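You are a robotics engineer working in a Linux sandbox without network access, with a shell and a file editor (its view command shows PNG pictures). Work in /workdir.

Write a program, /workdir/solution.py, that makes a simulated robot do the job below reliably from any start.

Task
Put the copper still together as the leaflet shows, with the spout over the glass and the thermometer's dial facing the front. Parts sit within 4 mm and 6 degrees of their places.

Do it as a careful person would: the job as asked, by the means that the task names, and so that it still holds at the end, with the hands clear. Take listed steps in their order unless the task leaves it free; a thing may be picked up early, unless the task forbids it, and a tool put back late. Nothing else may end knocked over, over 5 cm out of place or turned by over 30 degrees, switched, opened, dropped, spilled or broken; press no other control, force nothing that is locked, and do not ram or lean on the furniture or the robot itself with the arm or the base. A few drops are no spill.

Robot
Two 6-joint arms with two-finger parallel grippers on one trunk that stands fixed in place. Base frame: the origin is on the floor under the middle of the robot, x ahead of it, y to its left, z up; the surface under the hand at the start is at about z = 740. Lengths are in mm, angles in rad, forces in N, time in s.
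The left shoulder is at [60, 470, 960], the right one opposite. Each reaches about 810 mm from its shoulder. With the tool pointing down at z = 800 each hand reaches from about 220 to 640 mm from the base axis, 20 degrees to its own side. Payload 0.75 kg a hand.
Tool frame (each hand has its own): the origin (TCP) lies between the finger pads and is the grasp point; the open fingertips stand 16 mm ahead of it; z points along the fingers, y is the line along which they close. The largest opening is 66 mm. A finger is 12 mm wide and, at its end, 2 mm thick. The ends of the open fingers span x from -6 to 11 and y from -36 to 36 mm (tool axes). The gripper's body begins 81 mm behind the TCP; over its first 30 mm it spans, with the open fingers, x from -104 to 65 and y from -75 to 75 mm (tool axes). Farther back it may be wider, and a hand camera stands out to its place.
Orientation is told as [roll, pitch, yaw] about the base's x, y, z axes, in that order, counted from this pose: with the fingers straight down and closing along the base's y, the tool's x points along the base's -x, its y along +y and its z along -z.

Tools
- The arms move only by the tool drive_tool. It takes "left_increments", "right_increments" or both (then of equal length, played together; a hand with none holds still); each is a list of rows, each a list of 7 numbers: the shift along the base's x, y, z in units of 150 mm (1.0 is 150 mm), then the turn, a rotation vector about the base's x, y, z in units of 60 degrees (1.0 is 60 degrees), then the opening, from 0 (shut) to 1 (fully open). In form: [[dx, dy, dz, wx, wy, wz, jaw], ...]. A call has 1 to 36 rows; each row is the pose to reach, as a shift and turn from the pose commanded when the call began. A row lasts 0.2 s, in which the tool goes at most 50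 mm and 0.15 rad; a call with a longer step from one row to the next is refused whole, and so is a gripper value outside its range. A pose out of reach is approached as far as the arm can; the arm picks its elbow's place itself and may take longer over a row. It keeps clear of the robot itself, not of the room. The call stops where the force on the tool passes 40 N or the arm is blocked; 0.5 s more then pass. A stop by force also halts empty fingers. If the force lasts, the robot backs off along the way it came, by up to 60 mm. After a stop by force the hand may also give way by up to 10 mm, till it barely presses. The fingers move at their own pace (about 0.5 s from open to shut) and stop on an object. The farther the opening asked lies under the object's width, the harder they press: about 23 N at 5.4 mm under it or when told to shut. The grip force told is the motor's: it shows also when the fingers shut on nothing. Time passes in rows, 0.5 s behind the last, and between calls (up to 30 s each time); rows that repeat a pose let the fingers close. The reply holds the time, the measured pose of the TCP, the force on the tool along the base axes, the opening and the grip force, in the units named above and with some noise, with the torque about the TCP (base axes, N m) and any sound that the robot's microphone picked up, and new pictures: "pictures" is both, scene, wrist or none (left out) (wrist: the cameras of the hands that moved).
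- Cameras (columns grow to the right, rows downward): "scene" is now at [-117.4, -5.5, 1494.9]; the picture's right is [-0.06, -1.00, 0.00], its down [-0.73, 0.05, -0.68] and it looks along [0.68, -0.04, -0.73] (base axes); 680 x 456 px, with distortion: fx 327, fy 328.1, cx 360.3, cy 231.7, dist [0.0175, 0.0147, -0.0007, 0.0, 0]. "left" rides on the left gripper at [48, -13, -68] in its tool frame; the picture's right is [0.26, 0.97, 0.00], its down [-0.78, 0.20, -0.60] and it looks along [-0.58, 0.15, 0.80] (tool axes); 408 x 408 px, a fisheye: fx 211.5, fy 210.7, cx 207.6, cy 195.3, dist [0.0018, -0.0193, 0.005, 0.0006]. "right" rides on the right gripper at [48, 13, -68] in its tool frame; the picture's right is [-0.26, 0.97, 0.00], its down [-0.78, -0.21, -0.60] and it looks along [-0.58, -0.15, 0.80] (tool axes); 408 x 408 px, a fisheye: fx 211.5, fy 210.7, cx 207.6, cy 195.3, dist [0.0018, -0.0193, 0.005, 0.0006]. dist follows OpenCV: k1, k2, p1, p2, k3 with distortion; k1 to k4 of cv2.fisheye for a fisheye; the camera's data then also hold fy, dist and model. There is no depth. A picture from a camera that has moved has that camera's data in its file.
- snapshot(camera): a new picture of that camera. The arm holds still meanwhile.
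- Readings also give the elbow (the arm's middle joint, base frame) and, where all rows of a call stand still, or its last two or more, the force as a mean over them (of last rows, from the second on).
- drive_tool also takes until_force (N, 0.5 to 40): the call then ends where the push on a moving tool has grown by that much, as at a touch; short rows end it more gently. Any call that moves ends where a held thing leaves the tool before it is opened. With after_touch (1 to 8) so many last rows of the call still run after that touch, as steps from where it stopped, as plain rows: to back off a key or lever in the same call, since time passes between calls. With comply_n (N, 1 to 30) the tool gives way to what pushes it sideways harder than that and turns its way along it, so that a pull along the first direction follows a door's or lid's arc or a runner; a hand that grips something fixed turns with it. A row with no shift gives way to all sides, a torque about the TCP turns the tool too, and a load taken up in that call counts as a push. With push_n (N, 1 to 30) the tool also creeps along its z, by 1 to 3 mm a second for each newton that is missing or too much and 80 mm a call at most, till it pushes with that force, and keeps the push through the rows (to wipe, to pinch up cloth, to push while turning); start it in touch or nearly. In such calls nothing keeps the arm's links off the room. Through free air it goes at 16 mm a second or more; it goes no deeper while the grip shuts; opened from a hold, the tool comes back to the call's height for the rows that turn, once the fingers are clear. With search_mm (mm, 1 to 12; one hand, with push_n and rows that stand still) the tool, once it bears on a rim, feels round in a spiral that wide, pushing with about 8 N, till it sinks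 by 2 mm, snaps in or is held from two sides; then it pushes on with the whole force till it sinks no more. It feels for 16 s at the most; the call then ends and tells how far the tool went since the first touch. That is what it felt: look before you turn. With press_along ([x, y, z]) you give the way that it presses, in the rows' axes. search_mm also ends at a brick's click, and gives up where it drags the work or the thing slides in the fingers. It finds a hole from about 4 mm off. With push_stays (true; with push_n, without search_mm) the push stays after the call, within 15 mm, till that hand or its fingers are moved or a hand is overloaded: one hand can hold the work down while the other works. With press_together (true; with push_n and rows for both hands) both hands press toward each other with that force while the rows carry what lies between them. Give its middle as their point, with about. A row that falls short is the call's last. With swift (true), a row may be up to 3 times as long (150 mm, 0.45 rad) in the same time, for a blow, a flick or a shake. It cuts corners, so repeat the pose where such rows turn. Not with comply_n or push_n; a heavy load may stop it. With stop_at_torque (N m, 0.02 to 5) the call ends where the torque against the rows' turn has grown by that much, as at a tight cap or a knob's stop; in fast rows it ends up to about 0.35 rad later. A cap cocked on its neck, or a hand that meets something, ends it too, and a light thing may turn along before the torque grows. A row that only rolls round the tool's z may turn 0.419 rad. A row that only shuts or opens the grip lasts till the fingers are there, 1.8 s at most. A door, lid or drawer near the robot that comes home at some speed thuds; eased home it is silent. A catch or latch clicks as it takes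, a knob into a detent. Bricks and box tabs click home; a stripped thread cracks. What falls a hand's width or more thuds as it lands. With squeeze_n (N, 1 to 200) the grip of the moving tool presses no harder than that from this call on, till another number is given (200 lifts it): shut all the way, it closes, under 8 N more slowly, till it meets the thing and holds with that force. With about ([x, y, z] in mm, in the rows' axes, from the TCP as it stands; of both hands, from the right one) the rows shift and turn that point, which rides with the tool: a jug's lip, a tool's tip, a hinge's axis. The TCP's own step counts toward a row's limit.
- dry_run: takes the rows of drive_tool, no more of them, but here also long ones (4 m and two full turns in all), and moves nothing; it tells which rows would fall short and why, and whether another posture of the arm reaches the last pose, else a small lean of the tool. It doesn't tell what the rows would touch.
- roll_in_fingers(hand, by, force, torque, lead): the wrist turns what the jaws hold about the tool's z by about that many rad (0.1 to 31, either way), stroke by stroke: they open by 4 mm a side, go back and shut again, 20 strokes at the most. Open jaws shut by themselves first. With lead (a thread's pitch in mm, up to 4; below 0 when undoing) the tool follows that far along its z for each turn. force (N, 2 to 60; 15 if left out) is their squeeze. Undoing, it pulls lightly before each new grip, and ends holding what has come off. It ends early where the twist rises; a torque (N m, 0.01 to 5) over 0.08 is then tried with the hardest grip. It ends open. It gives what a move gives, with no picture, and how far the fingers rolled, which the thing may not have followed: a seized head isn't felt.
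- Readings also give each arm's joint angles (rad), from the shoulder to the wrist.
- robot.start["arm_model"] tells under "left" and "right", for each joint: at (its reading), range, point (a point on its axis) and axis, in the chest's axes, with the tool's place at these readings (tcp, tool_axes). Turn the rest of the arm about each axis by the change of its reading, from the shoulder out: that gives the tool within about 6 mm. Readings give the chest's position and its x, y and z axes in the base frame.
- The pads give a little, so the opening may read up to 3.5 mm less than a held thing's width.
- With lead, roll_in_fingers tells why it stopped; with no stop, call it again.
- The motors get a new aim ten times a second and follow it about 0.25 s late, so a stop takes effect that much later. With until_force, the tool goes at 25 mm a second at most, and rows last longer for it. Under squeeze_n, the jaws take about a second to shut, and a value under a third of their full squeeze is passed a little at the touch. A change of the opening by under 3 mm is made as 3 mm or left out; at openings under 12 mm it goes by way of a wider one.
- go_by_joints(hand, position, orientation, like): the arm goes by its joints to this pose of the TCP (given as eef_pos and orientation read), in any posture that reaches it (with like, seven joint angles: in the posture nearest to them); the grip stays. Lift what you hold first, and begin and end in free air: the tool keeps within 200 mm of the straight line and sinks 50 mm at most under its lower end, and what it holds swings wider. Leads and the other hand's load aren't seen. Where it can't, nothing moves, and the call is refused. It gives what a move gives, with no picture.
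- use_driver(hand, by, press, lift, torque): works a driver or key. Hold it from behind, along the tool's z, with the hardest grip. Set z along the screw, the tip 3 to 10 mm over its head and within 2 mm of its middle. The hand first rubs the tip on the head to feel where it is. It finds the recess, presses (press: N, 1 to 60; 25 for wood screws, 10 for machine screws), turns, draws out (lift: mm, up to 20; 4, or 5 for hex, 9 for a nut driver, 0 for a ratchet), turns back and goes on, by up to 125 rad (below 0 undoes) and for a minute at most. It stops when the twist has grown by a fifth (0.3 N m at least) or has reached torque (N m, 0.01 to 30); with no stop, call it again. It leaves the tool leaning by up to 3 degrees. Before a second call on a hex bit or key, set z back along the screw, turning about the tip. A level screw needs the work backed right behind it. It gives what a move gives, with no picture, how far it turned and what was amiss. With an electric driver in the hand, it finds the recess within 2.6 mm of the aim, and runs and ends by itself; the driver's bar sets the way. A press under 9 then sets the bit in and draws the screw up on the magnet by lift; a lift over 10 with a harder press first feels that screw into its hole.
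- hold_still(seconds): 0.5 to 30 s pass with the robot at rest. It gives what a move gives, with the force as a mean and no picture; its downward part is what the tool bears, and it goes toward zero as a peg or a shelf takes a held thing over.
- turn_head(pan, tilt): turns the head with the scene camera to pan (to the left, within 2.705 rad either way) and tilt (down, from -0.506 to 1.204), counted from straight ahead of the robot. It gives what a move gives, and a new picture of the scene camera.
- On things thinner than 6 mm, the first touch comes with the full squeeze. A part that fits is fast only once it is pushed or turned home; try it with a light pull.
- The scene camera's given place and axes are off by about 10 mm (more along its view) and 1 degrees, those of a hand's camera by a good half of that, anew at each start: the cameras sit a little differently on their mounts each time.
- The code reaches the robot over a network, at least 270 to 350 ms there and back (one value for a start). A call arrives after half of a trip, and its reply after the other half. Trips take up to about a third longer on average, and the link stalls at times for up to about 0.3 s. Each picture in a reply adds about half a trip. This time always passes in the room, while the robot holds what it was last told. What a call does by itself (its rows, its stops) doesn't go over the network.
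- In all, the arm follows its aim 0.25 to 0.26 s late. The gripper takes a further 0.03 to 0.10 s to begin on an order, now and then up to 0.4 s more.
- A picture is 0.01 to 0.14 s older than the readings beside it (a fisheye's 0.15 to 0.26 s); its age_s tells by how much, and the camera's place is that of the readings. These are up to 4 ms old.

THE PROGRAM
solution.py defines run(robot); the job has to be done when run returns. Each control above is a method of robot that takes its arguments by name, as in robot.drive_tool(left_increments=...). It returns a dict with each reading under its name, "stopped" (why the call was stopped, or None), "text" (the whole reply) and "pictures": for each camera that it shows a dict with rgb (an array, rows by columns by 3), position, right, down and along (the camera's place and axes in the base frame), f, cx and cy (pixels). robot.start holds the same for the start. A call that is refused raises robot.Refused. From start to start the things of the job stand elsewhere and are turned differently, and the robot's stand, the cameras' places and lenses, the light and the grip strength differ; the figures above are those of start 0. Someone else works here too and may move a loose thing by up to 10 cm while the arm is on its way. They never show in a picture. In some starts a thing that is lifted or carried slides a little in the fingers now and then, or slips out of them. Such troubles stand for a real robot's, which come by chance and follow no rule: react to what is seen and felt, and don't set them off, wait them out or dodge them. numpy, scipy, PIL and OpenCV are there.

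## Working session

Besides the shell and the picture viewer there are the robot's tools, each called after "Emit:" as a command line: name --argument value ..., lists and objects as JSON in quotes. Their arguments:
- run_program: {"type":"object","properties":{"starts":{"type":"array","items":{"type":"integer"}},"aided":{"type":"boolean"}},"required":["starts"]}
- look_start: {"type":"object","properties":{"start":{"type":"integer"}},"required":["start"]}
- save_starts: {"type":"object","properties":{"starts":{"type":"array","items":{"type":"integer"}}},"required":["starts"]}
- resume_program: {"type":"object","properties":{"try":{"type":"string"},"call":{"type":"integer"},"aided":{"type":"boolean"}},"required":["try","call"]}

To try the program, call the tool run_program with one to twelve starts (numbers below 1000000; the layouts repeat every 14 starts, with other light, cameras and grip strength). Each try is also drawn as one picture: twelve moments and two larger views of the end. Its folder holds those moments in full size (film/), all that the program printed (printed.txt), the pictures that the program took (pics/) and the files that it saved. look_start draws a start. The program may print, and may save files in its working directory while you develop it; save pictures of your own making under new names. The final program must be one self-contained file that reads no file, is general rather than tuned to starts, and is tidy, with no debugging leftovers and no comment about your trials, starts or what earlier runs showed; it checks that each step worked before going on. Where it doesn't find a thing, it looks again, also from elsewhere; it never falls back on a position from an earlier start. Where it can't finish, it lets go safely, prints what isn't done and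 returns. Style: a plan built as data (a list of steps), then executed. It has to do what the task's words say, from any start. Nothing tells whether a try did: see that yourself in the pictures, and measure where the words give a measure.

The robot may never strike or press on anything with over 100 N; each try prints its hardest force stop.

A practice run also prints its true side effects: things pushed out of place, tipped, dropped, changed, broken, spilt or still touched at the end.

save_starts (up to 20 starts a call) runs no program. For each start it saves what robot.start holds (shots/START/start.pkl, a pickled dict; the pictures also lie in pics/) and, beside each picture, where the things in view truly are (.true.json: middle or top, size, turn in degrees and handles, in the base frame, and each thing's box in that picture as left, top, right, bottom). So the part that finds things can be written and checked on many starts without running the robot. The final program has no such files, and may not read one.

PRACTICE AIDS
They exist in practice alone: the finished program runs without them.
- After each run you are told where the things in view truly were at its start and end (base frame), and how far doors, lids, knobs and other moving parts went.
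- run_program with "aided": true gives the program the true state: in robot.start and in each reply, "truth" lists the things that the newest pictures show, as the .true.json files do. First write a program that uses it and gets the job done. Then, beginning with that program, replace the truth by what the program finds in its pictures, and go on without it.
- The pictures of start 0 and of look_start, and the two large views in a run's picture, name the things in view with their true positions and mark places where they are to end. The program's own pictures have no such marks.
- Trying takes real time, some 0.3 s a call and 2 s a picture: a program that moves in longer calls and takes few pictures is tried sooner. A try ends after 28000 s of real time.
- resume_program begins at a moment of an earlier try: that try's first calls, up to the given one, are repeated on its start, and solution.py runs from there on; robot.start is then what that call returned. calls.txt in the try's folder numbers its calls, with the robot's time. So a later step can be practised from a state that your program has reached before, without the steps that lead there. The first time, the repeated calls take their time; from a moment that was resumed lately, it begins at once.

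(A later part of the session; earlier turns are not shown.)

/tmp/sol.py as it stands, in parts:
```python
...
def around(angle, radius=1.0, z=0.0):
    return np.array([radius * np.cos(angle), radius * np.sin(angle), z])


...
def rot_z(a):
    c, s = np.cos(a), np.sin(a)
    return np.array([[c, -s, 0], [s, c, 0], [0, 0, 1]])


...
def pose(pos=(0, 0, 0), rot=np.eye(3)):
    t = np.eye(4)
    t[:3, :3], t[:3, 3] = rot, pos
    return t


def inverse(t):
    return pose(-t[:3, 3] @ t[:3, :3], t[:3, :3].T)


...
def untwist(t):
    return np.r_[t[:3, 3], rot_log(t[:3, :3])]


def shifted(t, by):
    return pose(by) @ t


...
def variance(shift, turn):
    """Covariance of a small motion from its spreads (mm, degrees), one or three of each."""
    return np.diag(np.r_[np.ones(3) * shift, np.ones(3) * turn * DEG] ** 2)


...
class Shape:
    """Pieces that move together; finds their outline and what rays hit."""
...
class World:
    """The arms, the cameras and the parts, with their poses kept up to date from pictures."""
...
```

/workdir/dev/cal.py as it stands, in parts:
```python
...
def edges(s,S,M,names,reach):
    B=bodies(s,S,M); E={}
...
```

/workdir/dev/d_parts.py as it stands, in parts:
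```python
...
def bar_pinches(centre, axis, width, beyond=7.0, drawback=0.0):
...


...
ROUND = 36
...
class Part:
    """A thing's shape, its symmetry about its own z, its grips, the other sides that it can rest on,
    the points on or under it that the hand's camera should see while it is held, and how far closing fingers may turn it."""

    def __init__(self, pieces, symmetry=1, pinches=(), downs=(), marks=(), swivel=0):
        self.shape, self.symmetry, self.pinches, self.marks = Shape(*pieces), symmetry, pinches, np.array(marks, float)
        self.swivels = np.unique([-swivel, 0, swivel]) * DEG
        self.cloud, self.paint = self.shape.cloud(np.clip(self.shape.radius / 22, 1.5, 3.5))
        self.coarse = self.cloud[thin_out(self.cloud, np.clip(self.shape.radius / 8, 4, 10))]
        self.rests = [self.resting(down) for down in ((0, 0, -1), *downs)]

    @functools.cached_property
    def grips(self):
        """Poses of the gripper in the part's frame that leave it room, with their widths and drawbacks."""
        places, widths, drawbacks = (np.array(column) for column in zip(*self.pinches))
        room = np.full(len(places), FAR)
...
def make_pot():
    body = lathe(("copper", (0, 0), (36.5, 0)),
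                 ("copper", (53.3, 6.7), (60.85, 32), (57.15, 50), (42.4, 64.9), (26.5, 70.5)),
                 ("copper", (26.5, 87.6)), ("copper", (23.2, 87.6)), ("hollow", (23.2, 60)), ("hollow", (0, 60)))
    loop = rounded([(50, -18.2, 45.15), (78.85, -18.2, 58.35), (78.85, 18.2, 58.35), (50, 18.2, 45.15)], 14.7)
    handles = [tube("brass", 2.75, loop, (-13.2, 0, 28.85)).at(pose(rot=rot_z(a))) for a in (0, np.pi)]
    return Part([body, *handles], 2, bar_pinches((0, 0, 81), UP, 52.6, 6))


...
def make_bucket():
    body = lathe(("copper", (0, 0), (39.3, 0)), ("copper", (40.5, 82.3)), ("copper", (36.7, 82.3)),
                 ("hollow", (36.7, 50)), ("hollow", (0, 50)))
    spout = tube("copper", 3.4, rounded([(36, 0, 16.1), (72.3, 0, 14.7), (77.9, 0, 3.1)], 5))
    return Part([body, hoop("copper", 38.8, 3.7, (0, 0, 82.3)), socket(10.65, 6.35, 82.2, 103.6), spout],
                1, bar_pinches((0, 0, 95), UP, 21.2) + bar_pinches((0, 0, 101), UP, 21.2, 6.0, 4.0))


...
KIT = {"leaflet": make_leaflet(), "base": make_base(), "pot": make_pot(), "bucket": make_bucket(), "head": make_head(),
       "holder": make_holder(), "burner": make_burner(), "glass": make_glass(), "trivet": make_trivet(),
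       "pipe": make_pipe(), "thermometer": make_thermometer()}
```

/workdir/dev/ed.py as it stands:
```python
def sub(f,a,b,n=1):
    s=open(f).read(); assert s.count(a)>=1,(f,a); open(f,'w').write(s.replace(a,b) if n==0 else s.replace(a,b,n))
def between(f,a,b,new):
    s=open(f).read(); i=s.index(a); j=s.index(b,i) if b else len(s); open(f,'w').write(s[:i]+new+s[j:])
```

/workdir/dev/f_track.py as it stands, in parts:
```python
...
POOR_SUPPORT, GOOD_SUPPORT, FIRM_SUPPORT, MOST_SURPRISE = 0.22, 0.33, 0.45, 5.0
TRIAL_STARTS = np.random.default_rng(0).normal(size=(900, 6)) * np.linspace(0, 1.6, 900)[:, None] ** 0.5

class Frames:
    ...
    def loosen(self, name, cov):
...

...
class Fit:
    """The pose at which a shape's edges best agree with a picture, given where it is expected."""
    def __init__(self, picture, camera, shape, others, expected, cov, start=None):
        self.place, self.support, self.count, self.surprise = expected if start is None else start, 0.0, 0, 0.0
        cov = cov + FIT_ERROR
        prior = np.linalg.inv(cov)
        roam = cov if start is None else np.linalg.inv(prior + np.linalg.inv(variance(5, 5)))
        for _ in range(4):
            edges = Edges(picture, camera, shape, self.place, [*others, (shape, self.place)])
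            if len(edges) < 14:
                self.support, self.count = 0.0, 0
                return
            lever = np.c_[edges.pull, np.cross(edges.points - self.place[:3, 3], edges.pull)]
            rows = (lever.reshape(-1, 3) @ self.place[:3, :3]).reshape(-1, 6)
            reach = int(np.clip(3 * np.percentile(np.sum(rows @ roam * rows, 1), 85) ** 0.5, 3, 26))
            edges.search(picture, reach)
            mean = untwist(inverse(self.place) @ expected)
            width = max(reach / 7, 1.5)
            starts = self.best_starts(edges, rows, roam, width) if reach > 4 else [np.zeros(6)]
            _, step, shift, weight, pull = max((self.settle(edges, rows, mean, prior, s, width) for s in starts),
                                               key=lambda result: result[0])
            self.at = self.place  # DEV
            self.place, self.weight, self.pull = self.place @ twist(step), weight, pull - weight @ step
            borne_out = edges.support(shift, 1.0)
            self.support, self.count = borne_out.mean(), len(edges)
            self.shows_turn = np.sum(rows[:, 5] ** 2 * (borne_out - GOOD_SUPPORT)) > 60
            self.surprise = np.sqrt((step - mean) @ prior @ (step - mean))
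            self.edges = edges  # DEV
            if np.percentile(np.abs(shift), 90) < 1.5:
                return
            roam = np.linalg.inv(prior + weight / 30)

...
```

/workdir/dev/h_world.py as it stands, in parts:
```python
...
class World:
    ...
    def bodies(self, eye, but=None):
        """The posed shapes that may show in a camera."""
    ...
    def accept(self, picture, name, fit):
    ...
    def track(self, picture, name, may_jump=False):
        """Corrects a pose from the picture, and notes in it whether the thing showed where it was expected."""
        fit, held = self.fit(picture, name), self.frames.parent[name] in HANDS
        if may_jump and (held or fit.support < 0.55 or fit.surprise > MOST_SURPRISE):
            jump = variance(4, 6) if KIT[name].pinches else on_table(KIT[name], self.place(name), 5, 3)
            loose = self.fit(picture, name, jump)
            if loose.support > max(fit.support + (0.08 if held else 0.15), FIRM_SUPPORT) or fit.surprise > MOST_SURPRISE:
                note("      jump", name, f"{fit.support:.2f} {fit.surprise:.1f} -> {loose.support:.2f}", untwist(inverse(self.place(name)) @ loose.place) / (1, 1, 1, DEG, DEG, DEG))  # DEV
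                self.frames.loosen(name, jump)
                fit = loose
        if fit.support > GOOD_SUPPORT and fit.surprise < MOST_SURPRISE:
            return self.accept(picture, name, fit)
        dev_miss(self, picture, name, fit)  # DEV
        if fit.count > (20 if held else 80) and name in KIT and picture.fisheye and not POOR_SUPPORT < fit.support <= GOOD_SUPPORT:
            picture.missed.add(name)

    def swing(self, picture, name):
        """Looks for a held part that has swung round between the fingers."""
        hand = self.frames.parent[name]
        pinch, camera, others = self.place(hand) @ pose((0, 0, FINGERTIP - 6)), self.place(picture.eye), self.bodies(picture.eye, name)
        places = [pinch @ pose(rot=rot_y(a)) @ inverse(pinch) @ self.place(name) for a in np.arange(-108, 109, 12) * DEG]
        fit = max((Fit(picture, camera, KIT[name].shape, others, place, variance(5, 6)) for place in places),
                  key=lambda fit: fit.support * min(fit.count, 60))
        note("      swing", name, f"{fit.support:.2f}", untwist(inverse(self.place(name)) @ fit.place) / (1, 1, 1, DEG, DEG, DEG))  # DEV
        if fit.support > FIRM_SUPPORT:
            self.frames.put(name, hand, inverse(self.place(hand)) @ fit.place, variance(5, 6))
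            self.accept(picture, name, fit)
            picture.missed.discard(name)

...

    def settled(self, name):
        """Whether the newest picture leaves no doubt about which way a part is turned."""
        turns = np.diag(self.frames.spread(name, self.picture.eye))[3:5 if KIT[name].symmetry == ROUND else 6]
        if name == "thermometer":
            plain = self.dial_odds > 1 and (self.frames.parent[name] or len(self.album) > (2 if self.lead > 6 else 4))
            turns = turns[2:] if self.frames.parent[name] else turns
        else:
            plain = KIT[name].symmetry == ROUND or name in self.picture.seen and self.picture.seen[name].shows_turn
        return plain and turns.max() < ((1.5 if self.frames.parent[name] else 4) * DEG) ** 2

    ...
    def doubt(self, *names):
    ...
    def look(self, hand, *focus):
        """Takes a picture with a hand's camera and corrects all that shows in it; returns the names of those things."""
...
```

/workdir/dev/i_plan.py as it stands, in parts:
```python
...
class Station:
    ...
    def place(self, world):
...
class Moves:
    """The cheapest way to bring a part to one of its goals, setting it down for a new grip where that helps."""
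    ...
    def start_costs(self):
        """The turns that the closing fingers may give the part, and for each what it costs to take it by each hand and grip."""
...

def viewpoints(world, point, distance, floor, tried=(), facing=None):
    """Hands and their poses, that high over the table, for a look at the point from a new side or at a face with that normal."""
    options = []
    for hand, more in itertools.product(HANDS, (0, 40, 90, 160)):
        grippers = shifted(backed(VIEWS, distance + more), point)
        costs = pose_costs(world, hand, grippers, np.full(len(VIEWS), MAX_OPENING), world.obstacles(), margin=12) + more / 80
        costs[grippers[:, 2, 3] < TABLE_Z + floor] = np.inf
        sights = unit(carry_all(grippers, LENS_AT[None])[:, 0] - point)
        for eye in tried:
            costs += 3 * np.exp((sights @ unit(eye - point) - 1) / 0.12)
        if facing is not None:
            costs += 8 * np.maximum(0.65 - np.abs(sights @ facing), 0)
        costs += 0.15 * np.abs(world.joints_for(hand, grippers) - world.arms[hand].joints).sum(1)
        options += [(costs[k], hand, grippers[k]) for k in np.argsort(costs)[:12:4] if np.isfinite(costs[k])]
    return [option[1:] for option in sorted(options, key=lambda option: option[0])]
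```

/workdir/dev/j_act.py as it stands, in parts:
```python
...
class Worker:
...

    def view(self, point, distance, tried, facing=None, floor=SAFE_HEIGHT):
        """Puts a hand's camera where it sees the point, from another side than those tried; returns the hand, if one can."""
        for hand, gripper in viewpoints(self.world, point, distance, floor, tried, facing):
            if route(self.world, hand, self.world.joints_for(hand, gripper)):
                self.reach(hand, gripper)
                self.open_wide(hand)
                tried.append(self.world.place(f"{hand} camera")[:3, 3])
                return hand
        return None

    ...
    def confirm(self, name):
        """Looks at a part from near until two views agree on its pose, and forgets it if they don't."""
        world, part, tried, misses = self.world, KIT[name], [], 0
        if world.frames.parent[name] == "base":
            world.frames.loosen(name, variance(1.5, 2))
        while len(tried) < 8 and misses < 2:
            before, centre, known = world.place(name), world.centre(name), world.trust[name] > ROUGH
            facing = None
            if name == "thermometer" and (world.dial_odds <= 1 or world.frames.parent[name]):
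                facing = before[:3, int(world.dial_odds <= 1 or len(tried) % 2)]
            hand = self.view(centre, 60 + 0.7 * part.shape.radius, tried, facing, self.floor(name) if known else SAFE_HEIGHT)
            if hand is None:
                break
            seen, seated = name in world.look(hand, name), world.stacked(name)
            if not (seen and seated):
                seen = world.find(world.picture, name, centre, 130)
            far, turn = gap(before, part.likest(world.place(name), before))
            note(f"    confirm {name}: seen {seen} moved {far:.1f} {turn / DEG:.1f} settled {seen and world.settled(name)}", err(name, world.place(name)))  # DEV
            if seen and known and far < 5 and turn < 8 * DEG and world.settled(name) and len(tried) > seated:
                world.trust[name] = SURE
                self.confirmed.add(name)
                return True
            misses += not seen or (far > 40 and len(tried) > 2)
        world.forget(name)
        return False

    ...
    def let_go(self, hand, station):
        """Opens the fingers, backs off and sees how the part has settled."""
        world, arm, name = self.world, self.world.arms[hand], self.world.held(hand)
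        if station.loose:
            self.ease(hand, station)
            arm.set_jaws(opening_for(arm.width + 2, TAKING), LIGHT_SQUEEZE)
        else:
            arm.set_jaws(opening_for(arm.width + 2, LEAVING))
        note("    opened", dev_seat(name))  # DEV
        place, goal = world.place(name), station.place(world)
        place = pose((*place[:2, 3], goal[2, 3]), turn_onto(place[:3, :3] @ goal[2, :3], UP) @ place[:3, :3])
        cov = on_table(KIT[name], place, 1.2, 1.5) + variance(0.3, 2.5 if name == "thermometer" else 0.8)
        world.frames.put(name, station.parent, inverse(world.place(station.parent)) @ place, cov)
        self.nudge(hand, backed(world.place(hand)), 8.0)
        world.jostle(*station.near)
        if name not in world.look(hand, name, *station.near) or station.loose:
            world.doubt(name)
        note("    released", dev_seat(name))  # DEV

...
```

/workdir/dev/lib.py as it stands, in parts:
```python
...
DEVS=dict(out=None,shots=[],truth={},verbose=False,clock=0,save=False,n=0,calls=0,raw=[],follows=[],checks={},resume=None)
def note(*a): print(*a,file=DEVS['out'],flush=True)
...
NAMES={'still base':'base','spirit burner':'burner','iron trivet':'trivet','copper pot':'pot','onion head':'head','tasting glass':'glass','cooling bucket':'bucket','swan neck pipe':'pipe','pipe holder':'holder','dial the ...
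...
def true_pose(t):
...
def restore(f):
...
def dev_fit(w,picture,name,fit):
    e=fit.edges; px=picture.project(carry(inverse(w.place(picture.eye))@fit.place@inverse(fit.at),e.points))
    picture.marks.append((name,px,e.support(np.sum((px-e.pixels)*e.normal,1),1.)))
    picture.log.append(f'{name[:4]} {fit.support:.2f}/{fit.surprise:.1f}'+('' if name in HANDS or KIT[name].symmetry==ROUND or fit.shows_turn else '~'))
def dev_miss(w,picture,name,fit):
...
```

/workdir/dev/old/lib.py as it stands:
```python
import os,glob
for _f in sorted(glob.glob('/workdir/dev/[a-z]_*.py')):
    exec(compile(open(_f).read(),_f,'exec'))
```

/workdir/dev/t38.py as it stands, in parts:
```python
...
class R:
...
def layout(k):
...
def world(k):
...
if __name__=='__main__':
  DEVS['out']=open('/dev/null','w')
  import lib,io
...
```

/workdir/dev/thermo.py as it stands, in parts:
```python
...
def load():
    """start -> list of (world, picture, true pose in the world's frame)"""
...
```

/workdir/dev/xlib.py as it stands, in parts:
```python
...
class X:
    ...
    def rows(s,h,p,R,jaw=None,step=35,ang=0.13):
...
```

```bash
cd /workdir/dev; cat > /tmp/e.py <<'E'
from ed import *
sub('f_track.py','''self.place, self.support, self.count, self.surprise = expected if start is None else start, 0.0, 0, 0.0
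''','''self.place, self.support, self.count, self.surprise = expected if start is None else start, 0.0, 0, 0.0
        self.turn_votes = 0.0  # how many edges off the shape's axis bear the fit out
''')
sub('f_track.py','''            self.surprise = np.sqrt(''','''            self.turn_votes = np.sum((borne_out - GOOD_SUPPORT)[np.abs(rows[:, 5]) > 12 * np.linalg.norm(edges.pull, axis=1)])
            self.surprise = np.sqrt(''')
sub('f_track.py','''TRIAL_STARTS =''','''TURN_VOTES = 3.0
TRIAL_STARTS =''')
sub('d_parts.py','''    the points on or under it that the hand's camera should see while it is held, and how far closing fingers may turn it."""

    def __init__(self, pieces, symmetry=1, pinches=(), downs=(), marks=(), swivel=0):
        self.shape, self.symmetry, self.pinches, self.marks = Shape(*pieces), symmetry, pinches, np.array(marks, float)
        self.swivels = np.unique([-swivel, 0, swivel]) * DEG
''','''    the points on or under it that the hand's camera should see while it is held, how far closing fingers may turn it,
    and, if it is all but round, the side from which its turn shows best."""

    def __init__(self, pieces, symmetry=1, pinches=(), downs=(), marks=(), swivel=0, telltale=None):
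        self.shape, self.symmetry, self.pinches, self.marks = Shape(*pieces), symmetry, pinches, np.array(marks, float)
        self.swivels, self.telltale = np.unique([-swivel, 0, swivel]) * DEG, telltale
''')
sub('d_parts.py','bar_pinches((0, 0, 81), UP, 52.6, 6))','bar_pinches((0, 0, 81), UP, 52.6, 6), telltale=(0, 0, 1))')
sub('d_parts.py','''bar_pinches((0, 0, 101), UP, 21.2, 6.0, 4.0))''','''bar_pinches((0, 0, 101), UP, 21.2, 6.0, 4.0),
                marks=[(55, 0, 16), (72, 0, 15)], telltale=(0.6, 0, 0.8))''')
sub('h_world.py','''        if fit.support > GOOD_SUPPORT and fit.surprise < MOST_SURPRISE:
            return self.accept(picture, name, fit)
''','''        if fit.support > GOOD_SUPPORT and fit.surprise < MOST_SURPRISE:
            spun = may_jump and KIT[name].telltale and fit.turn_votes < TURN_VOTES and self.spin(picture, name, fit)
            return self.accept(picture, name, spun or fit)
''')
sub('h_world.py','''    def swing(self, picture, name):''','''    def spin(self, picture, name, fit):
        """Looks for the spout or the handles of a part whose body shows; returns a better fit, if there is one."""
        camera, others, cov = self.place(picture.eye), self.bodies(picture.eye, name), variance(0.3, (0.4, 0.4, 4))
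        best = max((Fit(picture, camera, KIT[name].shape, others, fit.place @ pose(rot=rot_z(a)), cov)
                    for a in np.arange(-48, 49, 8) * DEG), key=lambda spun: spun.turn_votes)
        if best.turn_votes < max(fit.turn_votes, 1.5) + TURN_VOTES or best.support < fit.support - 0.03:
            return None
        note("      spin", name, f"{fit.turn_votes:.1f} -> {best.turn_votes:.1f}", untwist(inverse(self.place(name)) @ best.place) / (1, 1, 1, DEG, DEG, DEG))  # DEV
        self.frames.loosen(name, variance(0, (0, 0, 30)))
        return best

    def swing(self, picture, name):''')
sub('h_world.py','''            plain = KIT[name].symmetry == ROUND or name in self.picture.seen and self.picture.seen[name].shows_turn
''','''            plain = self.turn_shows(name)
''')
sub('h_world.py','''    def settled(self, name):''','''    def turn_shows(self, name):
        part, fit = KIT[name], self.picture.seen.get(name)
        return bool(fit) and (part.symmetry == ROUND or fit.shows_turn and not (part.telltale and fit.turn_votes < TURN_VOTES))

    def settled(self, name):''')
sub('j_act.py','''        if name not in world.look(hand, name, *station.near) or station.loose:
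            world.doubt(name)
''','''        if name not in world.look(hand, name, *station.near) or station.loose or KIT[name].telltale and not world.turn_shows(name):
            world.doubt(name)
''')
sub('j_act.py','''            facing = None
            if name == "thermometer" and (world.dial_odds <= 1 or world.frames.parent[name]):
                facing = before[:3, int(world.dial_odds <= 1 or len(tried) % 2)]
''','''            facing = [before[:3, :3] @ part.telltale] if part.telltale and known and len(tried) % 4 < 2 else ()
            if name == "thermometer" and (world.dial_odds <= 1 or world.frames.parent[name]):
                facing = np.outer((1, -1), before[:3, int(world.dial_odds <= 1 or len(tried) % 2)])
''')
sub('j_act.py','def view(self, point, distance, tried, facing=None,','def view(self, point, distance, tried, facing=(),')
sub('i_plan.py','tried=(), facing=None):','tried=(), facing=()):')
sub('i_plan.py','''for a look at the point from a new side or at a face with that normal."""''','''for a look at the point from a new side or from one of those `facing`."""''')
sub('i_plan.py','''        if facing is not None:
            costs += 8 * np.maximum(0.65 - np.abs(sights @ facing), 0)
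''','''        if len(facing):
            costs += 8 * np.maximum(0.65 - (sights @ np.transpose(facing)).max(1), 0)
''')
sub('lib.py',"""or fit.shows_turn else '~'))""","""or fit.shows_turn else '~')+(f'v{fit.turn_votes:.0f}' if name in('pot','bucket') else ''))""")
E
PYTHONPATH=. python /tmp/e.py
cat > t44.py <<'E'
from lib import *
import sys
DEVS['out']=sys.stdout
for n in sys.argv[2:]:
    w,p=restore(f'../runs/{sys.argv[1]}/w{int(n):03d}.pkl'); h=p.eye.split()[0]
    w.look(h,'bucket')
E
python t44.py 021_start81 77 78 79 80 81 82 83 84 | cut -c1-200; grep -n "^   #" ../runs/021_start81/out.txt | awk 'NR>=180 && NR<=190' | cut -c1-10; grep -A12 "check the whole" ../runs/021_start81/out.txt | head -5 | cut -c1-220
```

```text
   #0 c0 r buck 0.82/0.6v8 base 0.71/0.1 HOLD! 0.00/0.0 bucket [-4.5  1.6  0.7] yaw 0.3 tilt 1.3/1
   #0 c0 r buck 0.71/1.8~v-4 base 0.90/0.7 pot 0.74/0.2~v0 hold 0.84/0.7 pipe 0.94/0.8 glas 0.81/0.1 bucket [-10.4  -0.5   1. ] yaw -15.7 tilt 0.8/2
   #0 c0 r buck 0.74/1.1~v-4 base 0.92/0.5 pot 0.77/0.3~v0 hold 0.87/0.3 HEAD! 0.01/0.0 glas 0.83/0.3 pipe 0.92/0.3 bucket [-10.   -0.9   0.6] yaw -15.3 tilt 0.6/1
   #0 c0 r buck 0.75/0.8~v-4 base 0.97/0.2 pot 0.76/0.2~v0 hold 0.89/0.4 HEAD! 0.00/0.0 glas 0.85/0.4 pipe 0.95/0.3 bucket [-10.2  -1.1   0.6] yaw -16.1 tilt 0.5/1
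   #0 c0 r buck 0.75/0.6~v-4 base 0.95/0.3 pot 0.76/0.2~v0 hold 0.89/0.2 HEAD! 0.00/0.0 glas 0.83/0.3 bucket [-10.   -1.3   1.2] yaw -15.9 tilt 0.6/1
   #0 c0 r buck 0.74/0.4~v-4 base 0.89/0.4 pot 0.84/0.3~v0 hold 0.88/0.4 HEAD! 0.00/0.0 glas 0.87/0.2 bucket [-10.   -1.1   1. ] yaw -15.9 tilt 0.3/1
   #0 c0 r buck 0.71/0.7~v-5 base 0.90/0.3 pot 0.75/0.3~v0 hold 0.92/0.2 HEAD! 0.00/0.0 glas 0.84/0.2 bucket [-9.2 -1.3  1. ] yaw -15.6 tilt 0.5/0
   #0 c0 r righ 0.89/0.5 base 0.91/0.2 buck 0.70/0.9~v-5 pot 0.63/0.3~v0 hold 0.87/0.3 head 0.73/0.7 triv 0.35/0.0 pipe 0.93/0.4 glas 0.87/0.3 bucket [-9.7 -1.   0.9] yaw -15.7 tilt 0.2/0
447:   #18
450:   #18
454:   #18
456:   #18
458:   #18
460:   #18
463:   #18
464:   #18
465:   #18
468:   #18
471:   #19
STEP c567 t1204 check the whole still unsure: []
      dial marks 0.111 size 0.63 side -1.0 odds 21.4 true: dial
   #238 c569 r righ 0.89/0.5 base 0.85/0.4 pipe 0.89/0.5 pot 0.82/0.6 buck 0.80/0.4 TRIV! 0.24/0.4 head 0.79/1.1 hold 0.75/0.4 ther 0.85/0.5
   #239 c571 r righ 0.88/0.4 base 0.76/0.5 pipe 0.85/0.1 buck 0.67/0.5~ pot 0.82/0.7 hold 0.89/0.5 triv 0.51/0.3 head 0.71/0.3 glas 0.80/0.7
      dial marks 0.123 size 0.55 side -1.0 odds 22.8 true: dial
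```

```bash
cd /workdir/dev; cat > /tmp/e.py <<'E'
from ed import *
sub('h_world.py','best.turn_votes < max(fit.turn_votes, 1.5) + TURN_VOTES or','best.turn_votes < max(fit.turn_votes + 5, TURN_VOTES) or')
sub('f_track.py','TURN_VOTES = 3.0','TURN_VOTES = 2.5')
E
PYTHONPATH=. python /tmp/e.py;  python t44.py 021_start81 78 79 80 81 82 83 84 239| cut -c1-200
cat > t45.py <<'E'
# initial places of all parts over the layouts
from t38 import *
for n in ['base','burner','trivet','pot','head','glass','bucket','pipe','thermometer']:
    print(n,' '.join('(%d,%d)'%tuple(t['centre'][:2]) for k in range(14) for t in L[k].values() if NAMES.get(t['name'])==n)) if (L:=globals().get('L') or [layout(k) for k in range(14)]) else 0
pickle.dump(L,open('layouts.pkl','wb'))
E
python t45.py
```

```text
      spin bucket -4.3 -> 4.3 [ 0.3  1.4 -0.6  0.8 -0.3 16.1]
   #0 c0 r buck 0.75/0.8v4 base 0.92/0.7 pot 0.74/0.2~v0 hold 0.84/0.7 pipe 0.94/0.8 glas 0.85/0.1 bucket [-4.8  1.6  1. ] yaw 1.1 tilt 0.8/2
   #0 c0 r buck 0.74/1.1~v-4 base 0.92/0.5 pot 0.77/0.3~v0 hold 0.87/0.3 HEAD! 0.01/0.0 glas 0.83/0.3 pipe 0.92/0.3 bucket [-10.   -0.9   0.6] yaw -15.3 tilt 0.6/1
   #0 c0 r buck 0.75/0.8~v-4 base 0.97/0.2 pot 0.76/0.2~v0 hold 0.89/0.4 HEAD! 0.00/0.0 glas 0.85/0.4 pipe 0.95/0.3 bucket [-10.2  -1.1   0.6] yaw -16.1 tilt 0.5/1
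   #0 c0 r buck 0.75/0.6~v-4 base 0.95/0.3 pot 0.76/0.2~v0 hold 0.89/0.2 HEAD! 0.00/0.0 glas 0.83/0.3 bucket [-10.   -1.3   1.2] yaw -15.9 tilt 0.6/1
   #0 c0 r buck 0.74/0.4~v-4 base 0.89/0.4 pot 0.84/0.3~v0 hold 0.88/0.4 HEAD! 0.00/0.0 glas 0.87/0.2 bucket [-10.   -1.1   1. ] yaw -15.9 tilt 0.3/1
      spin bucket -4.9 -> 3.4 [-0.4 -0.4 -0.  -0.1  0.2 15.7]
   #0 c0 r buck 0.74/0.4v3 base 0.90/0.3 pot 0.75/0.3~v0 hold 0.92/0.2 HEAD! 0.00/0.0 glas 0.83/0.2 bucket [-4.1  0.8  1. ] yaw -0.0 tilt 0.5/0
      spin bucket -4.9 -> 4.1 [-0.8 -0.5  0.6  0.2 -0.1 15.8]
   #0 c0 r righ 0.89/0.5 base 0.91/0.2 buck 0.75/0.2v4 pot 0.63/0.3~v0 hold 0.87/0.3 head 0.73/0.7 triv 0.35/0.0 pipe 0.93/0.4 glas 0.86/0.2 bucket [-4.4  1.3  0.9] yaw 0.1 tilt 0.2/0
      spin bucket -6.7 -> 14.1 [-0.2 -0.2  0.3 -0.1 -0.  16.1]
   #0 c0 r righ 0.88/0.4 base 0.76/0.5 pipe 0.85/0.1 buck 0.78/0.2v14 pot 0.82/0.7v28 hold 0.89/0.6 triv 0.50/0.3 head 0.69/0.3 glas 0.79/0.7 bucket [-3.6  0.8  0.2] yaw 0.4 tilt 0.2/0
base (359,-82) (458,39) (452,-56) (481,89) (446,-23) (338,20) (436,13) (423,-60) (377,28) (451,-3) (470,-5) (351,-121) (395,-114) (346,-73)
burner (326,295) (593,364) (623,147) (552,271) (780,299) (432,481) (558,316) (532,132) (432,461) (714,337) (348,368) (514,487) (449,331) (652,-91)
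trivet (711,192) (751,336) (526,309) (581,391) (656,232) (646,229) (679,274) (651,236) (679,289) (607,231) (646,315) (626,106) (589,178) (618,169)
pot (454,178) (462,324) (322,326) (315,359) (482,225) (457,272) (414,221) (407,306) (440,310) (388,275) (410,226) (356,269) (383,198) (329,238)
head (617,353) (564,474) (725,322) (756,501) (517,395) (630,454) (626,455) (737,382) (649,513) (404,523) (618,483) (510,298) (613,396) (513,339)
glass (383,-504) (419,-256) (404,-383) (500,-302) (539,-379) (457,-381) (416,-419) (471,-509) (544,-252) (517,-371) (515,-407) (376,-435) (443,-387) (457,-424)
bucket (442,-356) (747,-346) (445,-262) (457,-133) (516,-263) (348,-241) (408,-232) (493,-321) (484,-152) (323,-254) (399,-285) (628,-50) (736,-341) (311,-387)
pipe (643,-277) (614,-245) (635,-257) (613,-203) (657,-292) (629,-219) (622,-256) (670,-310) (650,-186) (626,-294) (594,-256) (611,-232) (593,-219) (654,-253)
thermometer (799,-394) (609,-367) (706,-367) (597,-479) (610,-480) (667,-335) (792,-389) (633,-477) (642,-344) (642,-468) (650,-432) (524,-476) (660,-305) (626,-415)
```

```bash
cd /workdir/dev; cat > t46.py <<'E'
# which shifted places have no grip at all
from t38 import *
DEVS['out']=open('/dev/null','w')
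L=pickle.load(open('layouts.pkl','rb')); w=World(R(0))
for n in sys.argv[1:]:
    bad=[];tot=0;worst=[]
    for k in range(14):
        t=[t for t in L[k].values() if NAMES.get(t['name'])==n][0]; P=true_pose(t)[1]
        if n=='pipe' or n=='thermometer' and P[2,3]>780: P=P.copy()
        for a in np.arange(0,360,45)*DEG:
            Q=shifted(P,around(a,100)); tot+=1
            d=min(np.linalg.norm((Q[:3,3]-SHOULDER[h])[:2]) for h in HANDS)
            if d<600 and Q[0,3]>330: continue
            w.frames.put(n,None,Q,variance(1,1)); w.trust={n:SURE}
            c=Moves(w,n).start_costs()[1].min()
            if not np.isfinite(c): bad.append(f'{k}:({Q[0,3]:.0f},{Q[1,3]:.0f})d{d:.0f}')
            else: worst.append(d)
    print(n,len(bad),'/',tot,'farthest ok %.0f'%max(worst),' '.join(bad),flush=True)
E
(python t46.py burner trivet pot head > /tmp/a.txt & python t46.py glass bucket pipe thermometer > /tmp/b.txt; wait); cat /tmp/a.txt /tmp/b.txt
```

```text
burner 9 / 112 farthest ok 746 4:(880,299)d838 4:(851,370)d797 4:(780,199)d769 4:(851,228)d827 9:(814,337)d766 9:(785,266)d753 13:(752,-91)d789 13:(723,-20)d801 13:(652,9)d750
trivet 6 / 112 farthest ok 774 0:(808,190)d799 0:(779,119)d800 1:(848,338)d799 1:(819,268)d786 4:(723,162)d731 6:(780,277)d746
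pot 0 / 112 farthest ok 427 
head 6 / 112 farthest ok 764 2:(825,322)d779 2:(796,251)d768 3:(856,501)d797 3:(827,572)d773 3:(827,430)d768 7:(837,382)d782
glass 0 / 112 farthest ok 625 
bucket 3 / 112 farthest ok 774 1:(839,-327)d792 1:(810,-256)d780 12:(826,-323)d780
pipe 0 / 112 farthest ok 750 
thermometer 8 / 112 farthest ok 747 0:(892,-391)d836 0:(863,-321)d816 0:(792,-291)d753 0:(863,-462)d803 2:(806,-367)d753 6:(884,-389)d828 6:(855,-318)d810 6:(855,-459)d795
```

```bash
cd /workdir/dev; cat > t47.py <<'E'
# shifts by someone else
from lib import *
for r in sorted(glob.glob('../runs/01[5-9]_*')+glob.glob('../runs/02*')):
    last={};out=[];fs=sorted(glob.glob(r+'/w*.pkl'))
    for f in fs[::2]:
        try: d=pickle.load(open(f,'rb'))
        except Exception as e: break
        for n,t in d['truth'].items():
            c=np.array(t['centre'])
            if n in last and n not in d['state']['touched'] and np.linalg.norm(c-last[n][0])>15:
                ds=[min(np.linalg.norm((x-SHOULDER[h])[:2]) for h in HANDS) for x in (last[n][0],c)]
                out.append(f"#{f[-7:-4]} {n} {last[n][0][:2]}->{c[:2]} {np.linalg.norm(c-last[n][0]):.0f}mm d{ds[0]:.0f}->{ds[1]:.0f} yaw{t['yaw']-last[n][1]}")
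            last[n]=c,t['yaw']
    if fs: print(r[8:],len(fs),'; '.join(out))
E
python t47.py 2>&1 | cut -c1-220
```

```text
Traceback (most recent call last):
  File "/workdir/dev/t47.py", line 10, in <module>
    if n in last and n not in d['state']['touched'] and np.linalg.norm(c-last[n][0])>15:
                     ^^^^^^^^^^^^^^^^^^^^^^^^^^^^^^
TypeError: argument of type 'bool' is not iterable
```

```bash
cd /workdir/dev; sed -i "s/01\[5-9\]_/01[7-9]_/; s/n not in d\['state'\]\['touched'\]/n not in (d['state']['touched'] or ())/" t47.py; python t47.py 2>&1 | cut -c1-220
```

```text
017_start42 32 
017_start45 179 
017_start46 33 
017_start49 265 
017_start50 75 
017_start54 123 #023 burner [449. 331.]->[492. 286.] 62mm d413->470 yaw1.0
018_start44 152 
018_start47 247 #049 base [338.  20.]->[305.  81.] 69mm d529->460 yaw0.0
018_start52 150 
018_start55 102 
018_start63 61 
018_start64 123 
019_start56 241 #023 burner [326. 295.]->[423. 310.] 98mm d318->397 yaw3.0
019_start59 206 
019_start60 61 
019_start61 155 #037 burner [432. 481.]->[342. 457.] 93mm d372->282 yaw0.0
019_start65 123 #033 burner [714. 337.]->[693. 286.] 55mm d667->659 yaw-1.0
019_start68 231 #033 burner [449. 331.]->[394. 414.] 100mm d413->339 yaw0.0
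020_start59 152 
021_start71 49 #033 trivet [751. 337.]->[823. 270.] 98mm d704->789 yaw-3.0
021_start74 252 #041 pot [482. 225.]->[438. 166.] 74mm d488->485 yaw0.0
021_start76 217 
021_start77 248 #011 bucket [ 493. -321.]->[ 567. -255.] 99mm d458->551 yaw-1.0
021_start78 269 
021_start80 244 
021_start81 327 
021_start83 221 #069 glass [ 457. -424.]->[ 364. -448.] 96mm d400->305 yaw-1.0
```

```bash
cd /workdir/dev; sed -n 192,296p ../runs/021_start81/out.txt | sed -e 's/hold [0-9./~]* //; s/glas [0-9./~]* //; s/triv [0-9./~]* //; s/TRIV! [0-9./~]* //' | cut -c1-200
```

```text
STEP c213 t551 put the pipe in its place unsure: []
  check pipe 329.3 -151.4 mm tilt 0.0 turn -32.3 true [170.6 225.4  12. ] yaw -32 tilt 0
  plan pipe: right cost 1.0 (direct 1.0) width 11.9 swivel 0 tilt 34
   #85 c217 r righ 0.86/0.6 pipe 0.89/0.5 base 0.86/0.4 pipe [-3.6  1.7  0.4] yaw -0.2 tilt 0.2/0
    approach 28: off 52.6 mm 0.3 deg [ -0.8   2.6 -52.5]
   #86 c219 r righ 0.89/0.6 pipe 0.84/0.8 base 0.72/0.1 pipe [-3.6  1.7  0.5] yaw -0.2 tilt 0.2/0
    approach 0: off 29.3 mm 0.4 deg [  1.5   2.4 -29.1]
   #87 c221 r righ 0.88/0.6 pipe 0.81/0.9 pipe [-3.6  1.7  0.5] yaw -0.2 tilt 0.1/0
    approach 0: off 4.2 mm 0.7 deg [2.1 3.6 0.7]
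   #88 c223 r righ 0.88/0.6 pipe 0.82/0.6 pipe [-3.6  1.7  0.5] yaw -0.2 tilt 0.1/0
    approach 0: off 1.7 mm 0.4 deg [ 0.5  1.6 -0.4]
    closed: width 11.3 of 11.9, grip off [ 0.4  0.  -0.8  0.2  0.  -0.3]
   #89 c226 r pipe 0.77/2.7 base 0.92/0.8 pipe [-2.8  1.   0.4] yaw 0.6 tilt 2.7/3
  to base [-15.   0. 164.] 0
   #90 c228 r pipe 0.56/0.8 base 0.85/0.3 pot 0.54/0.4 buck 0.56/0.7~ head 0.37/0.6 pipe [-4.6  0.8  0.3] yaw 0.4 tilt 0.6/1
      jump head 0.41 0.5 -> 0.56 [ 0.8 -0.2  1.5 -4.  -3.6  0.1]
   #91 c230 r pipe 0.51/2.0 base 0.87/0.3 pot 0.51/0.5~ buck 0.44/0.2~ head 0.56/1.0 pipe [-5.   1.2  2.2] yaw -0.2 tilt 0.9/3
    to 18 [ 0. -0. -0.] off [-0.8 -3.6 15.5] [-0.7, 1.4, 2.3] true [-14.1   1.4 178. ] yaw 1 tilt 3
   #92 c232 r pipe 0.54/1.0 base 0.85/0.3 pot 0.56/0.4 buck 0.33/0.3~ head 0.46/0.6 pipe [-4.9  0.7  1.8] yaw 0.0 tilt 1.3/3
    to 18 [ 0. -0. -0.] off [ 0.1 -1.2 16.5] [-2.3, -6.7, -1.9] true [-16.7   3.1 180. ] yaw -1 tilt 3
      jump pipe 0.52 1.3 -> 0.60 [ 0.1 -3.2 -1.1 -3.5 -0.2  0.7]
   #93 c234 r pipe 0.60/1.0 base 0.88/0.5 pot 0.55/0.5~ buck 0.43/0.5~ head 0.48/0.4 pipe [-4.6  1.2  0.8] yaw -0.5 tilt 2.8/3
    to 6 [ 0. -0. -0.] off [-0.5  0.7 11.6] [-0.3, -1.1, 10.5] true [-17.5   4.4 176. ] yaw 0 tilt 3
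   #94 c237 r pipe 0.60/0.3 base 0.93/0.3 pot 0.55/0.5 buck 0.50/0.3~ head 0.48/0.7 pipe [-4.4  1.   1.1] yaw 0.1 tilt 0.2/1
    to 18 [ 0. -0. -0.] off [ 0.9 -0.2 20.1] [4.1, 6.1, -0.9] true [-16.7   3.1 184. ] yaw -1 tilt 1
   #95 c239 r pipe 0.62/1.1 base 0.93/0.3 pot 0.59/0.3 buck 0.72/0.2~ head 0.49/0.4 pipe [-4.4  0.9  0.7] yaw -0.4 tilt 0.3/2
    to 6 [ 0. -0. -0.] off [ 2.   0.8 11.8] [-0.5, -2.2, 8.8] true [-17.5   4.4 176. ] yaw -1 tilt 2
   #96 c242 r pipe 0.64/0.7 base 0.95/0.2 pot 0.59/0.4 buck 0.55/0.4~ head 0.47/0.4 pipe [-4.5  0.9  0.8] yaw -0.3 tilt 0.4/2
    to 18 [ 1.3 -0.7 -0. ] off [ 1.6 -1.6 20. ] [-1.3, 0.0, -5.7] true [-15.5   3.9 184. ] yaw -1 tilt 2
   #97 c244 r pipe 0.59/1.8 base 0.93/0.3 pot 0.62/0.2 buck 0.40/0.2~ head 0.44/0.3 pipe [-4.   0.7  1.1] yaw -1.2 tilt 0.4/3
    to 6 [ 1.3 -0.7 -0. ] off [ 4.4  0.5 12.3] [1.5, -0.3, 9.4] true [-17.    6.3 176. ] yaw 0 tilt 3
   #98 c247 r pipe 0.58/1.5 base 0.93/0.3 pot 0.64/0.3 buck 0.49/0.5~ head 0.50/0.3 pipe [-4.1  1.2  1. ] yaw -0.9 tilt 0.7/3
    to 18 [-1.3  0.7  0. ] off [-1.2  0.3 20.3] [0.7, -0.5, -4.9] true [-18.2   1.4 184. ] yaw 0 tilt 3
      jump pipe 0.57 2.2 -> 0.66 [-0.3 -3.3  0.  -2.9  0.3  1.1]
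   #99 c249 r pipe 0.66/1.0 base 0.91/0.2 pot 0.62/0.3 buck 0.38/0.1~ head 0.47/0.5 pipe [-4.   1.3  0.6] yaw -0.1 tilt 2.3/4
    to 6 [-1.3  0.7  0. ] off [-0.7  1.2 12.8] [1.0, -0.6, 9.7] true [-18.7   3.6 177. ] yaw 0 tilt 4
   #100 c252 r pipe 0.67/0.3 base 0.84/0.2 pot 0.61/0.4 buck 0.70/0.3~ head 0.52/0.6 pipe [-4.8  1.   0.6] yaw -0.4 tilt 0.8/2
    to 18 [ 0. -0. -0.] off [ 1.2 -1.2 18.9] [3.7, 6.9, -0.9] true [-16.5   4.1 183. ] yaw -1 tilt 2
   #101 c254 r pipe 0.64/1.9 base 0.90/0.4 pot 0.56/0.8 buck 0.73/0.4~ head 0.51/0.7 pipe [-3.3  0.9  1.5] yaw -0.3 tilt 0.2/3
    to 6 [ 0. -0. -0.] off [ 2.5  1.  12.8] [-0.5, -2.1, 9.2] true [-18.4   4.6 176. ] yaw -1 tilt 3
   #102 c257 r pipe 0.66/1.3 base 0.89/0.2 pot 0.59/0.6 buck 0.81/0.6~ head 0.50/0.6 pipe [-3.9  0.8  1.3] yaw -0.6 tilt 1.0/4
    to 18 [ 2.6 -1.5 -0. ] off [ 3.5 -1.8 16.8] [-3.7, -4.9, -2.1] true [-16.    6.1 180. ] yaw -1 tilt 4
      jump pipe 0.58 2.6 -> 0.69 [-0.9 -3.5 -0.2 -3.2  0.8  1.1]
   #103 c259 r pipe 0.69/1.1 base 0.87/0.3 pot 0.62/0.3 buck 0.71/0.9~ head 0.53/0.2 pipe [-4.2  0.9  0.9] yaw 0.2 tilt 3.1/4
    to 6 [ 2.6 -1.5 -0. ] off [ 2.  -0.2 11.4] [0.7, -1.6, 8.9] true [-16.7   7.3 175. ] yaw -1 tilt 4
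HITCH the pipe has slid in the fingers
STEP c260 t626 put the head in its place unsure: []
   #104 c261 r pipe 0.69/0.6 base 0.88/0.2 pot 0.58/0.5 buck 0.71/0.3~ head 0.50/0.6 pipe [-4.1  1.1  0.4] yaw 0.2 tilt 3.3/5
  to holder [-27.5   0.   12. ] 0
   #105 c265 r pipe 0.76/0.9 pipe [-3.8  0.9  0.6] yaw -0.1 tilt 0.3/1
   #106 c267 r pipe 0.76/0.6 pipe [-3.   1.2  0.3] yaw 0.1 tilt 0.3/1
    to 18 [ 0. -0. -0.] off [ 1.2  0.6 19.6] [1.7, 0.8, 2.1] true [169.9 226.6  32. ] yaw -32 tilt 1
   #107 c269 r pipe 0.75/0.3 pipe [-3.6  1.2  0.3] yaw 0.0 tilt 0.4/1
    to 6 [ 0. -0. -0.] off [0.6 0.5 7.7] [1.6, 0.7, 1.3] true [169.9 226.6  20. ] yaw -32 tilt 1
   #108 c271 r pipe 0.79/0.2 pipe [-3.5  1.2  0.3] yaw 0.0 tilt 0.2/1
    to -3.0 [ 0. -0. -0.] off [0.9 0.6 0.6] [-3.4, -1.5, 4.7] true [169.9 226.6  13. ] yaw -32 tilt 1
    opened true [169.9 226.6  12. ] yaw -32 tilt 0
   #109 c274 r righ 0.93/0.7 pipe 0.87/0.6 pipe [-3.7  1.6  0.6] yaw -0.1 tilt 0.2/0
    released true [169.9 226.6  12. ] yaw -32 tilt 0
   #110 c277 r righ 0.77/0.3 base 0.63/0.4 pot 0.66/0.6 buck 0.71/0.3~ head 0.50/3.2 head [-4.4  1.5  0.1] yaw 0.0 tilt 0.7/0
    confirm head: seen True moved 1.2 6.2 settled True [-4.4  1.5  0.1] yaw 0.0 tilt 0.7/0
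   #111 c279 r righ 0.90/0.2 base 0.76/0.2 pot 0.57/0.8 head 0.40/0.9 head [-4.4  1.6 -0.2] yaw 0.0 tilt 0.4/0
    confirm head: seen True moved 0.5 0.4 settled True [-4.4  1.6 -0.2] yaw 0.0 tilt 0.4/0
  check head 0.6 -0.1 mm tilt 0.3 turn 0.0 true [-84.6  -0.5 134.5] yaw -169 tilt 0
STEP c279 t672 put the pipe in its place unsure: []
  check pipe 329.6 -151.4 mm tilt 0.1 turn -32.1 true [169.9 226.6  12. ] yaw -32 tilt 0
  plan pipe: right cost 1.0 (direct 1.0) width 11.9 swivel 0 tilt 34
   #112 c283 r righ 0.84/0.5 pipe 0.88/0.2 base 0.93/0.4 pipe [-3.8  1.7  0.7] yaw -0.1 tilt 0.2/0
    approach 28: off 50.7 mm 0.3 deg [ -1.4   0.1 -50.7]
   #113 c285 r righ 0.90/0.5 pipe 0.86/0.6 base 0.74/0.0 pipe [-3.8  1.6  0.7] yaw -0.1 tilt 0.2/0
    approach 0: off 28.6 mm 0.3 deg [  1.6   2.2 -28.5]
   #114 c287 r righ 0.90/0.5 pipe 0.83/0.7 pipe [-3.9  1.6  0.8] yaw -0.1 tilt 0.2/0
    approach 0: off 2.8 mm 0.3 deg [ 1.   2.6 -0.1]
   #115 c289 r righ 0.88/0.5 pipe 0.83/0.5 pipe [-3.9  1.6  0.8] yaw -0.1 tilt 0.2/0
    approach 0: off 1.3 mm 0.2 deg [-0.6  0.4  1.1]
    closed: width 11.3 of 11.9, grip off [-0.7 -0.   1.5  0.2 -0.  -0.3]
   #116 c292 r pipe 0.76/0.4 base 0.90/0.5 pipe [-3.2  0.8  0.5] yaw 0.3 tilt 0.3/0
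  to base [-15.   0. 164.] 0
   #117 c294 r pipe 0.56/0.8 base 0.93/0.2 pot 0.55/0.2~ buck 0.47/0.6~ head 0.35/0.3 pipe [-4.5  0.8  0.8] yaw 0.4 tilt 0.3/0
      jump head 0.38 0.6 -> 0.63 [ 0.5  0.9  0.7 -2.8 -4.4  0.1]
   #118 c296 r pipe 0.52/0.5 base 0.85/0.3 pot 0.55/0.2~ buck 0.42/0.4~ head 0.63/0.9 pipe [-5.   1.   0.9] yaw -0.5 tilt 0.3/0
    to 18 [ 0. -0. -0.] off [-0.5 -4.8 15.6] [0.6, 1.1, 2.4] true [-14.1   1.4 179. ] yaw 1 tilt 0
   #119 c298 r pipe 0.56/0.3 base 0.88/0.2 pot 0.58/0.3~ buck 0.46/0.2~ head 0.46/0.8 pipe [-4.2  1.2  0.9] yaw 0.1 tilt 0.8/1
    to 18 [ 0. -0. -0.] off [ 0.5 -0.9 16.9] [-3.3, -6.0, -2.9] true [-17.9   2.4 181. ] yaw -1 tilt 1
   #120 c300 r pipe 0.49/1.4 base 0.91/0.1 pot 0.52/0.3~ buck 0.41/0.2~ head 0.45/0.5 pipe [-4.3  1.4  0.3] yaw -0.5 tilt 0.7/1
    to 6 [ 0. -0. -0.] off [ 2.5  0.3 10.6] [-0.8, -0.9, 9.0] true [-17.5   4.4 176. ] yaw 0 tilt 1
   #121 c303 r pipe 0.49/1.0 base 0.94/0.0 pot 0.54/0.3~ BUCK! 0.33/0.3 head 0.45/0.4 pipe [-4.6  1.   0.2] yaw -0.4 tilt 0.9/2
    to 18 [ 0. -0. -0.] off [ 0.9 -0.  19.3] [0.8, -0.4, -4.7] true [-17.7   3.4 185. ] yaw 0 tilt 2
   #122 c305 r pipe 0.52/0.7 base 0.88/0.1 pot 0.58/0.3~ buck 0.34/0.3~ head 0.51/1.6 pipe [-4.3  1.   0.3] yaw -0.1 tilt 0.6/1
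    to 6 [ 0. -0. -0.] off [ 0.1 -1.9  6.1] [0.0, -0.8, 3.1] true [-17.    2.2 172. ] yaw 0 tilt 1
   #123 c307 r pipe 0.54/0.5 base 0.92/0.1 pot 0.52/0.8~ buck 0.47/1.4~ head 0.42/1.0 pipe [-3.9  1.3  0.6] yaw -0.2 tilt 0.6/2
    to -3.0 [ 0. -0. -0.] off [-0.1 -1.  -0.6] [0.1, -1.7, 6.9] true [-17.9   2.4 165. ] yaw 0 tilt 2
    opened true [-14.6  -0.5 164. ] yaw 1 tilt 0
      jump head 0.52 1.6 -> 0.68 [ 0.4 -2.6 -1.7 -2.6  0.2  0. ]
   #124 c310 r righ 0.91/0.6 pipe 0.61/3.0 base 0.90/0.5 pot 0.52/0.4 buck 0.70/1.0~ head 0.68/0.9 pipe [-4.6  1.6  1.9] yaw -0.3 tilt 1.0/0
    released true [-14.6  -0.5 164. ] yaw 1 tilt 0
STEP c310 t725 put the head in its place unsure: []
   #125 c313 r righ 0.86/0.5 pipe 0.61/1.3 base 0.85/0.3 pot 0.66/0.7 buck 0.74/0.7~ HEAD! 0.19/0.6 head [-3.4  4.1  2.1] yaw 0.3 tilt 8.0/0
    confirm head: seen False moved 0.2 0.0 settled False [-3.4  4.1  2.1] yaw 0.3 tilt 8.0/0
   #126 c315 r righ 0.86/0.5 base 0.83/0.2 pipe 0.70/1.5 pot 0.68/0.5 buck 0.78/0.6~ head 0.75/3.2 head [-4.9  1.   0.5] yaw 0.0 tilt 1.2/0
    confirm head: seen True moved 2.5 7.0 settled True [-4.9  1.   0.5] yaw 0.0 tilt 1.2/0
  check head 1.8 0.7 mm tilt 1.4 turn 0.0 true [-83.7  -0.8 134.5] yaw -169 tilt 0
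  check thermometer 457.6 -252.5 mm tilt 62.7 turn -30.6 true [379.9  85.8  17.5] yaw -31 tilt 62
  check lean apart 443.90 
STEP c315 t740 put the thermometer in its place unsure: []
```

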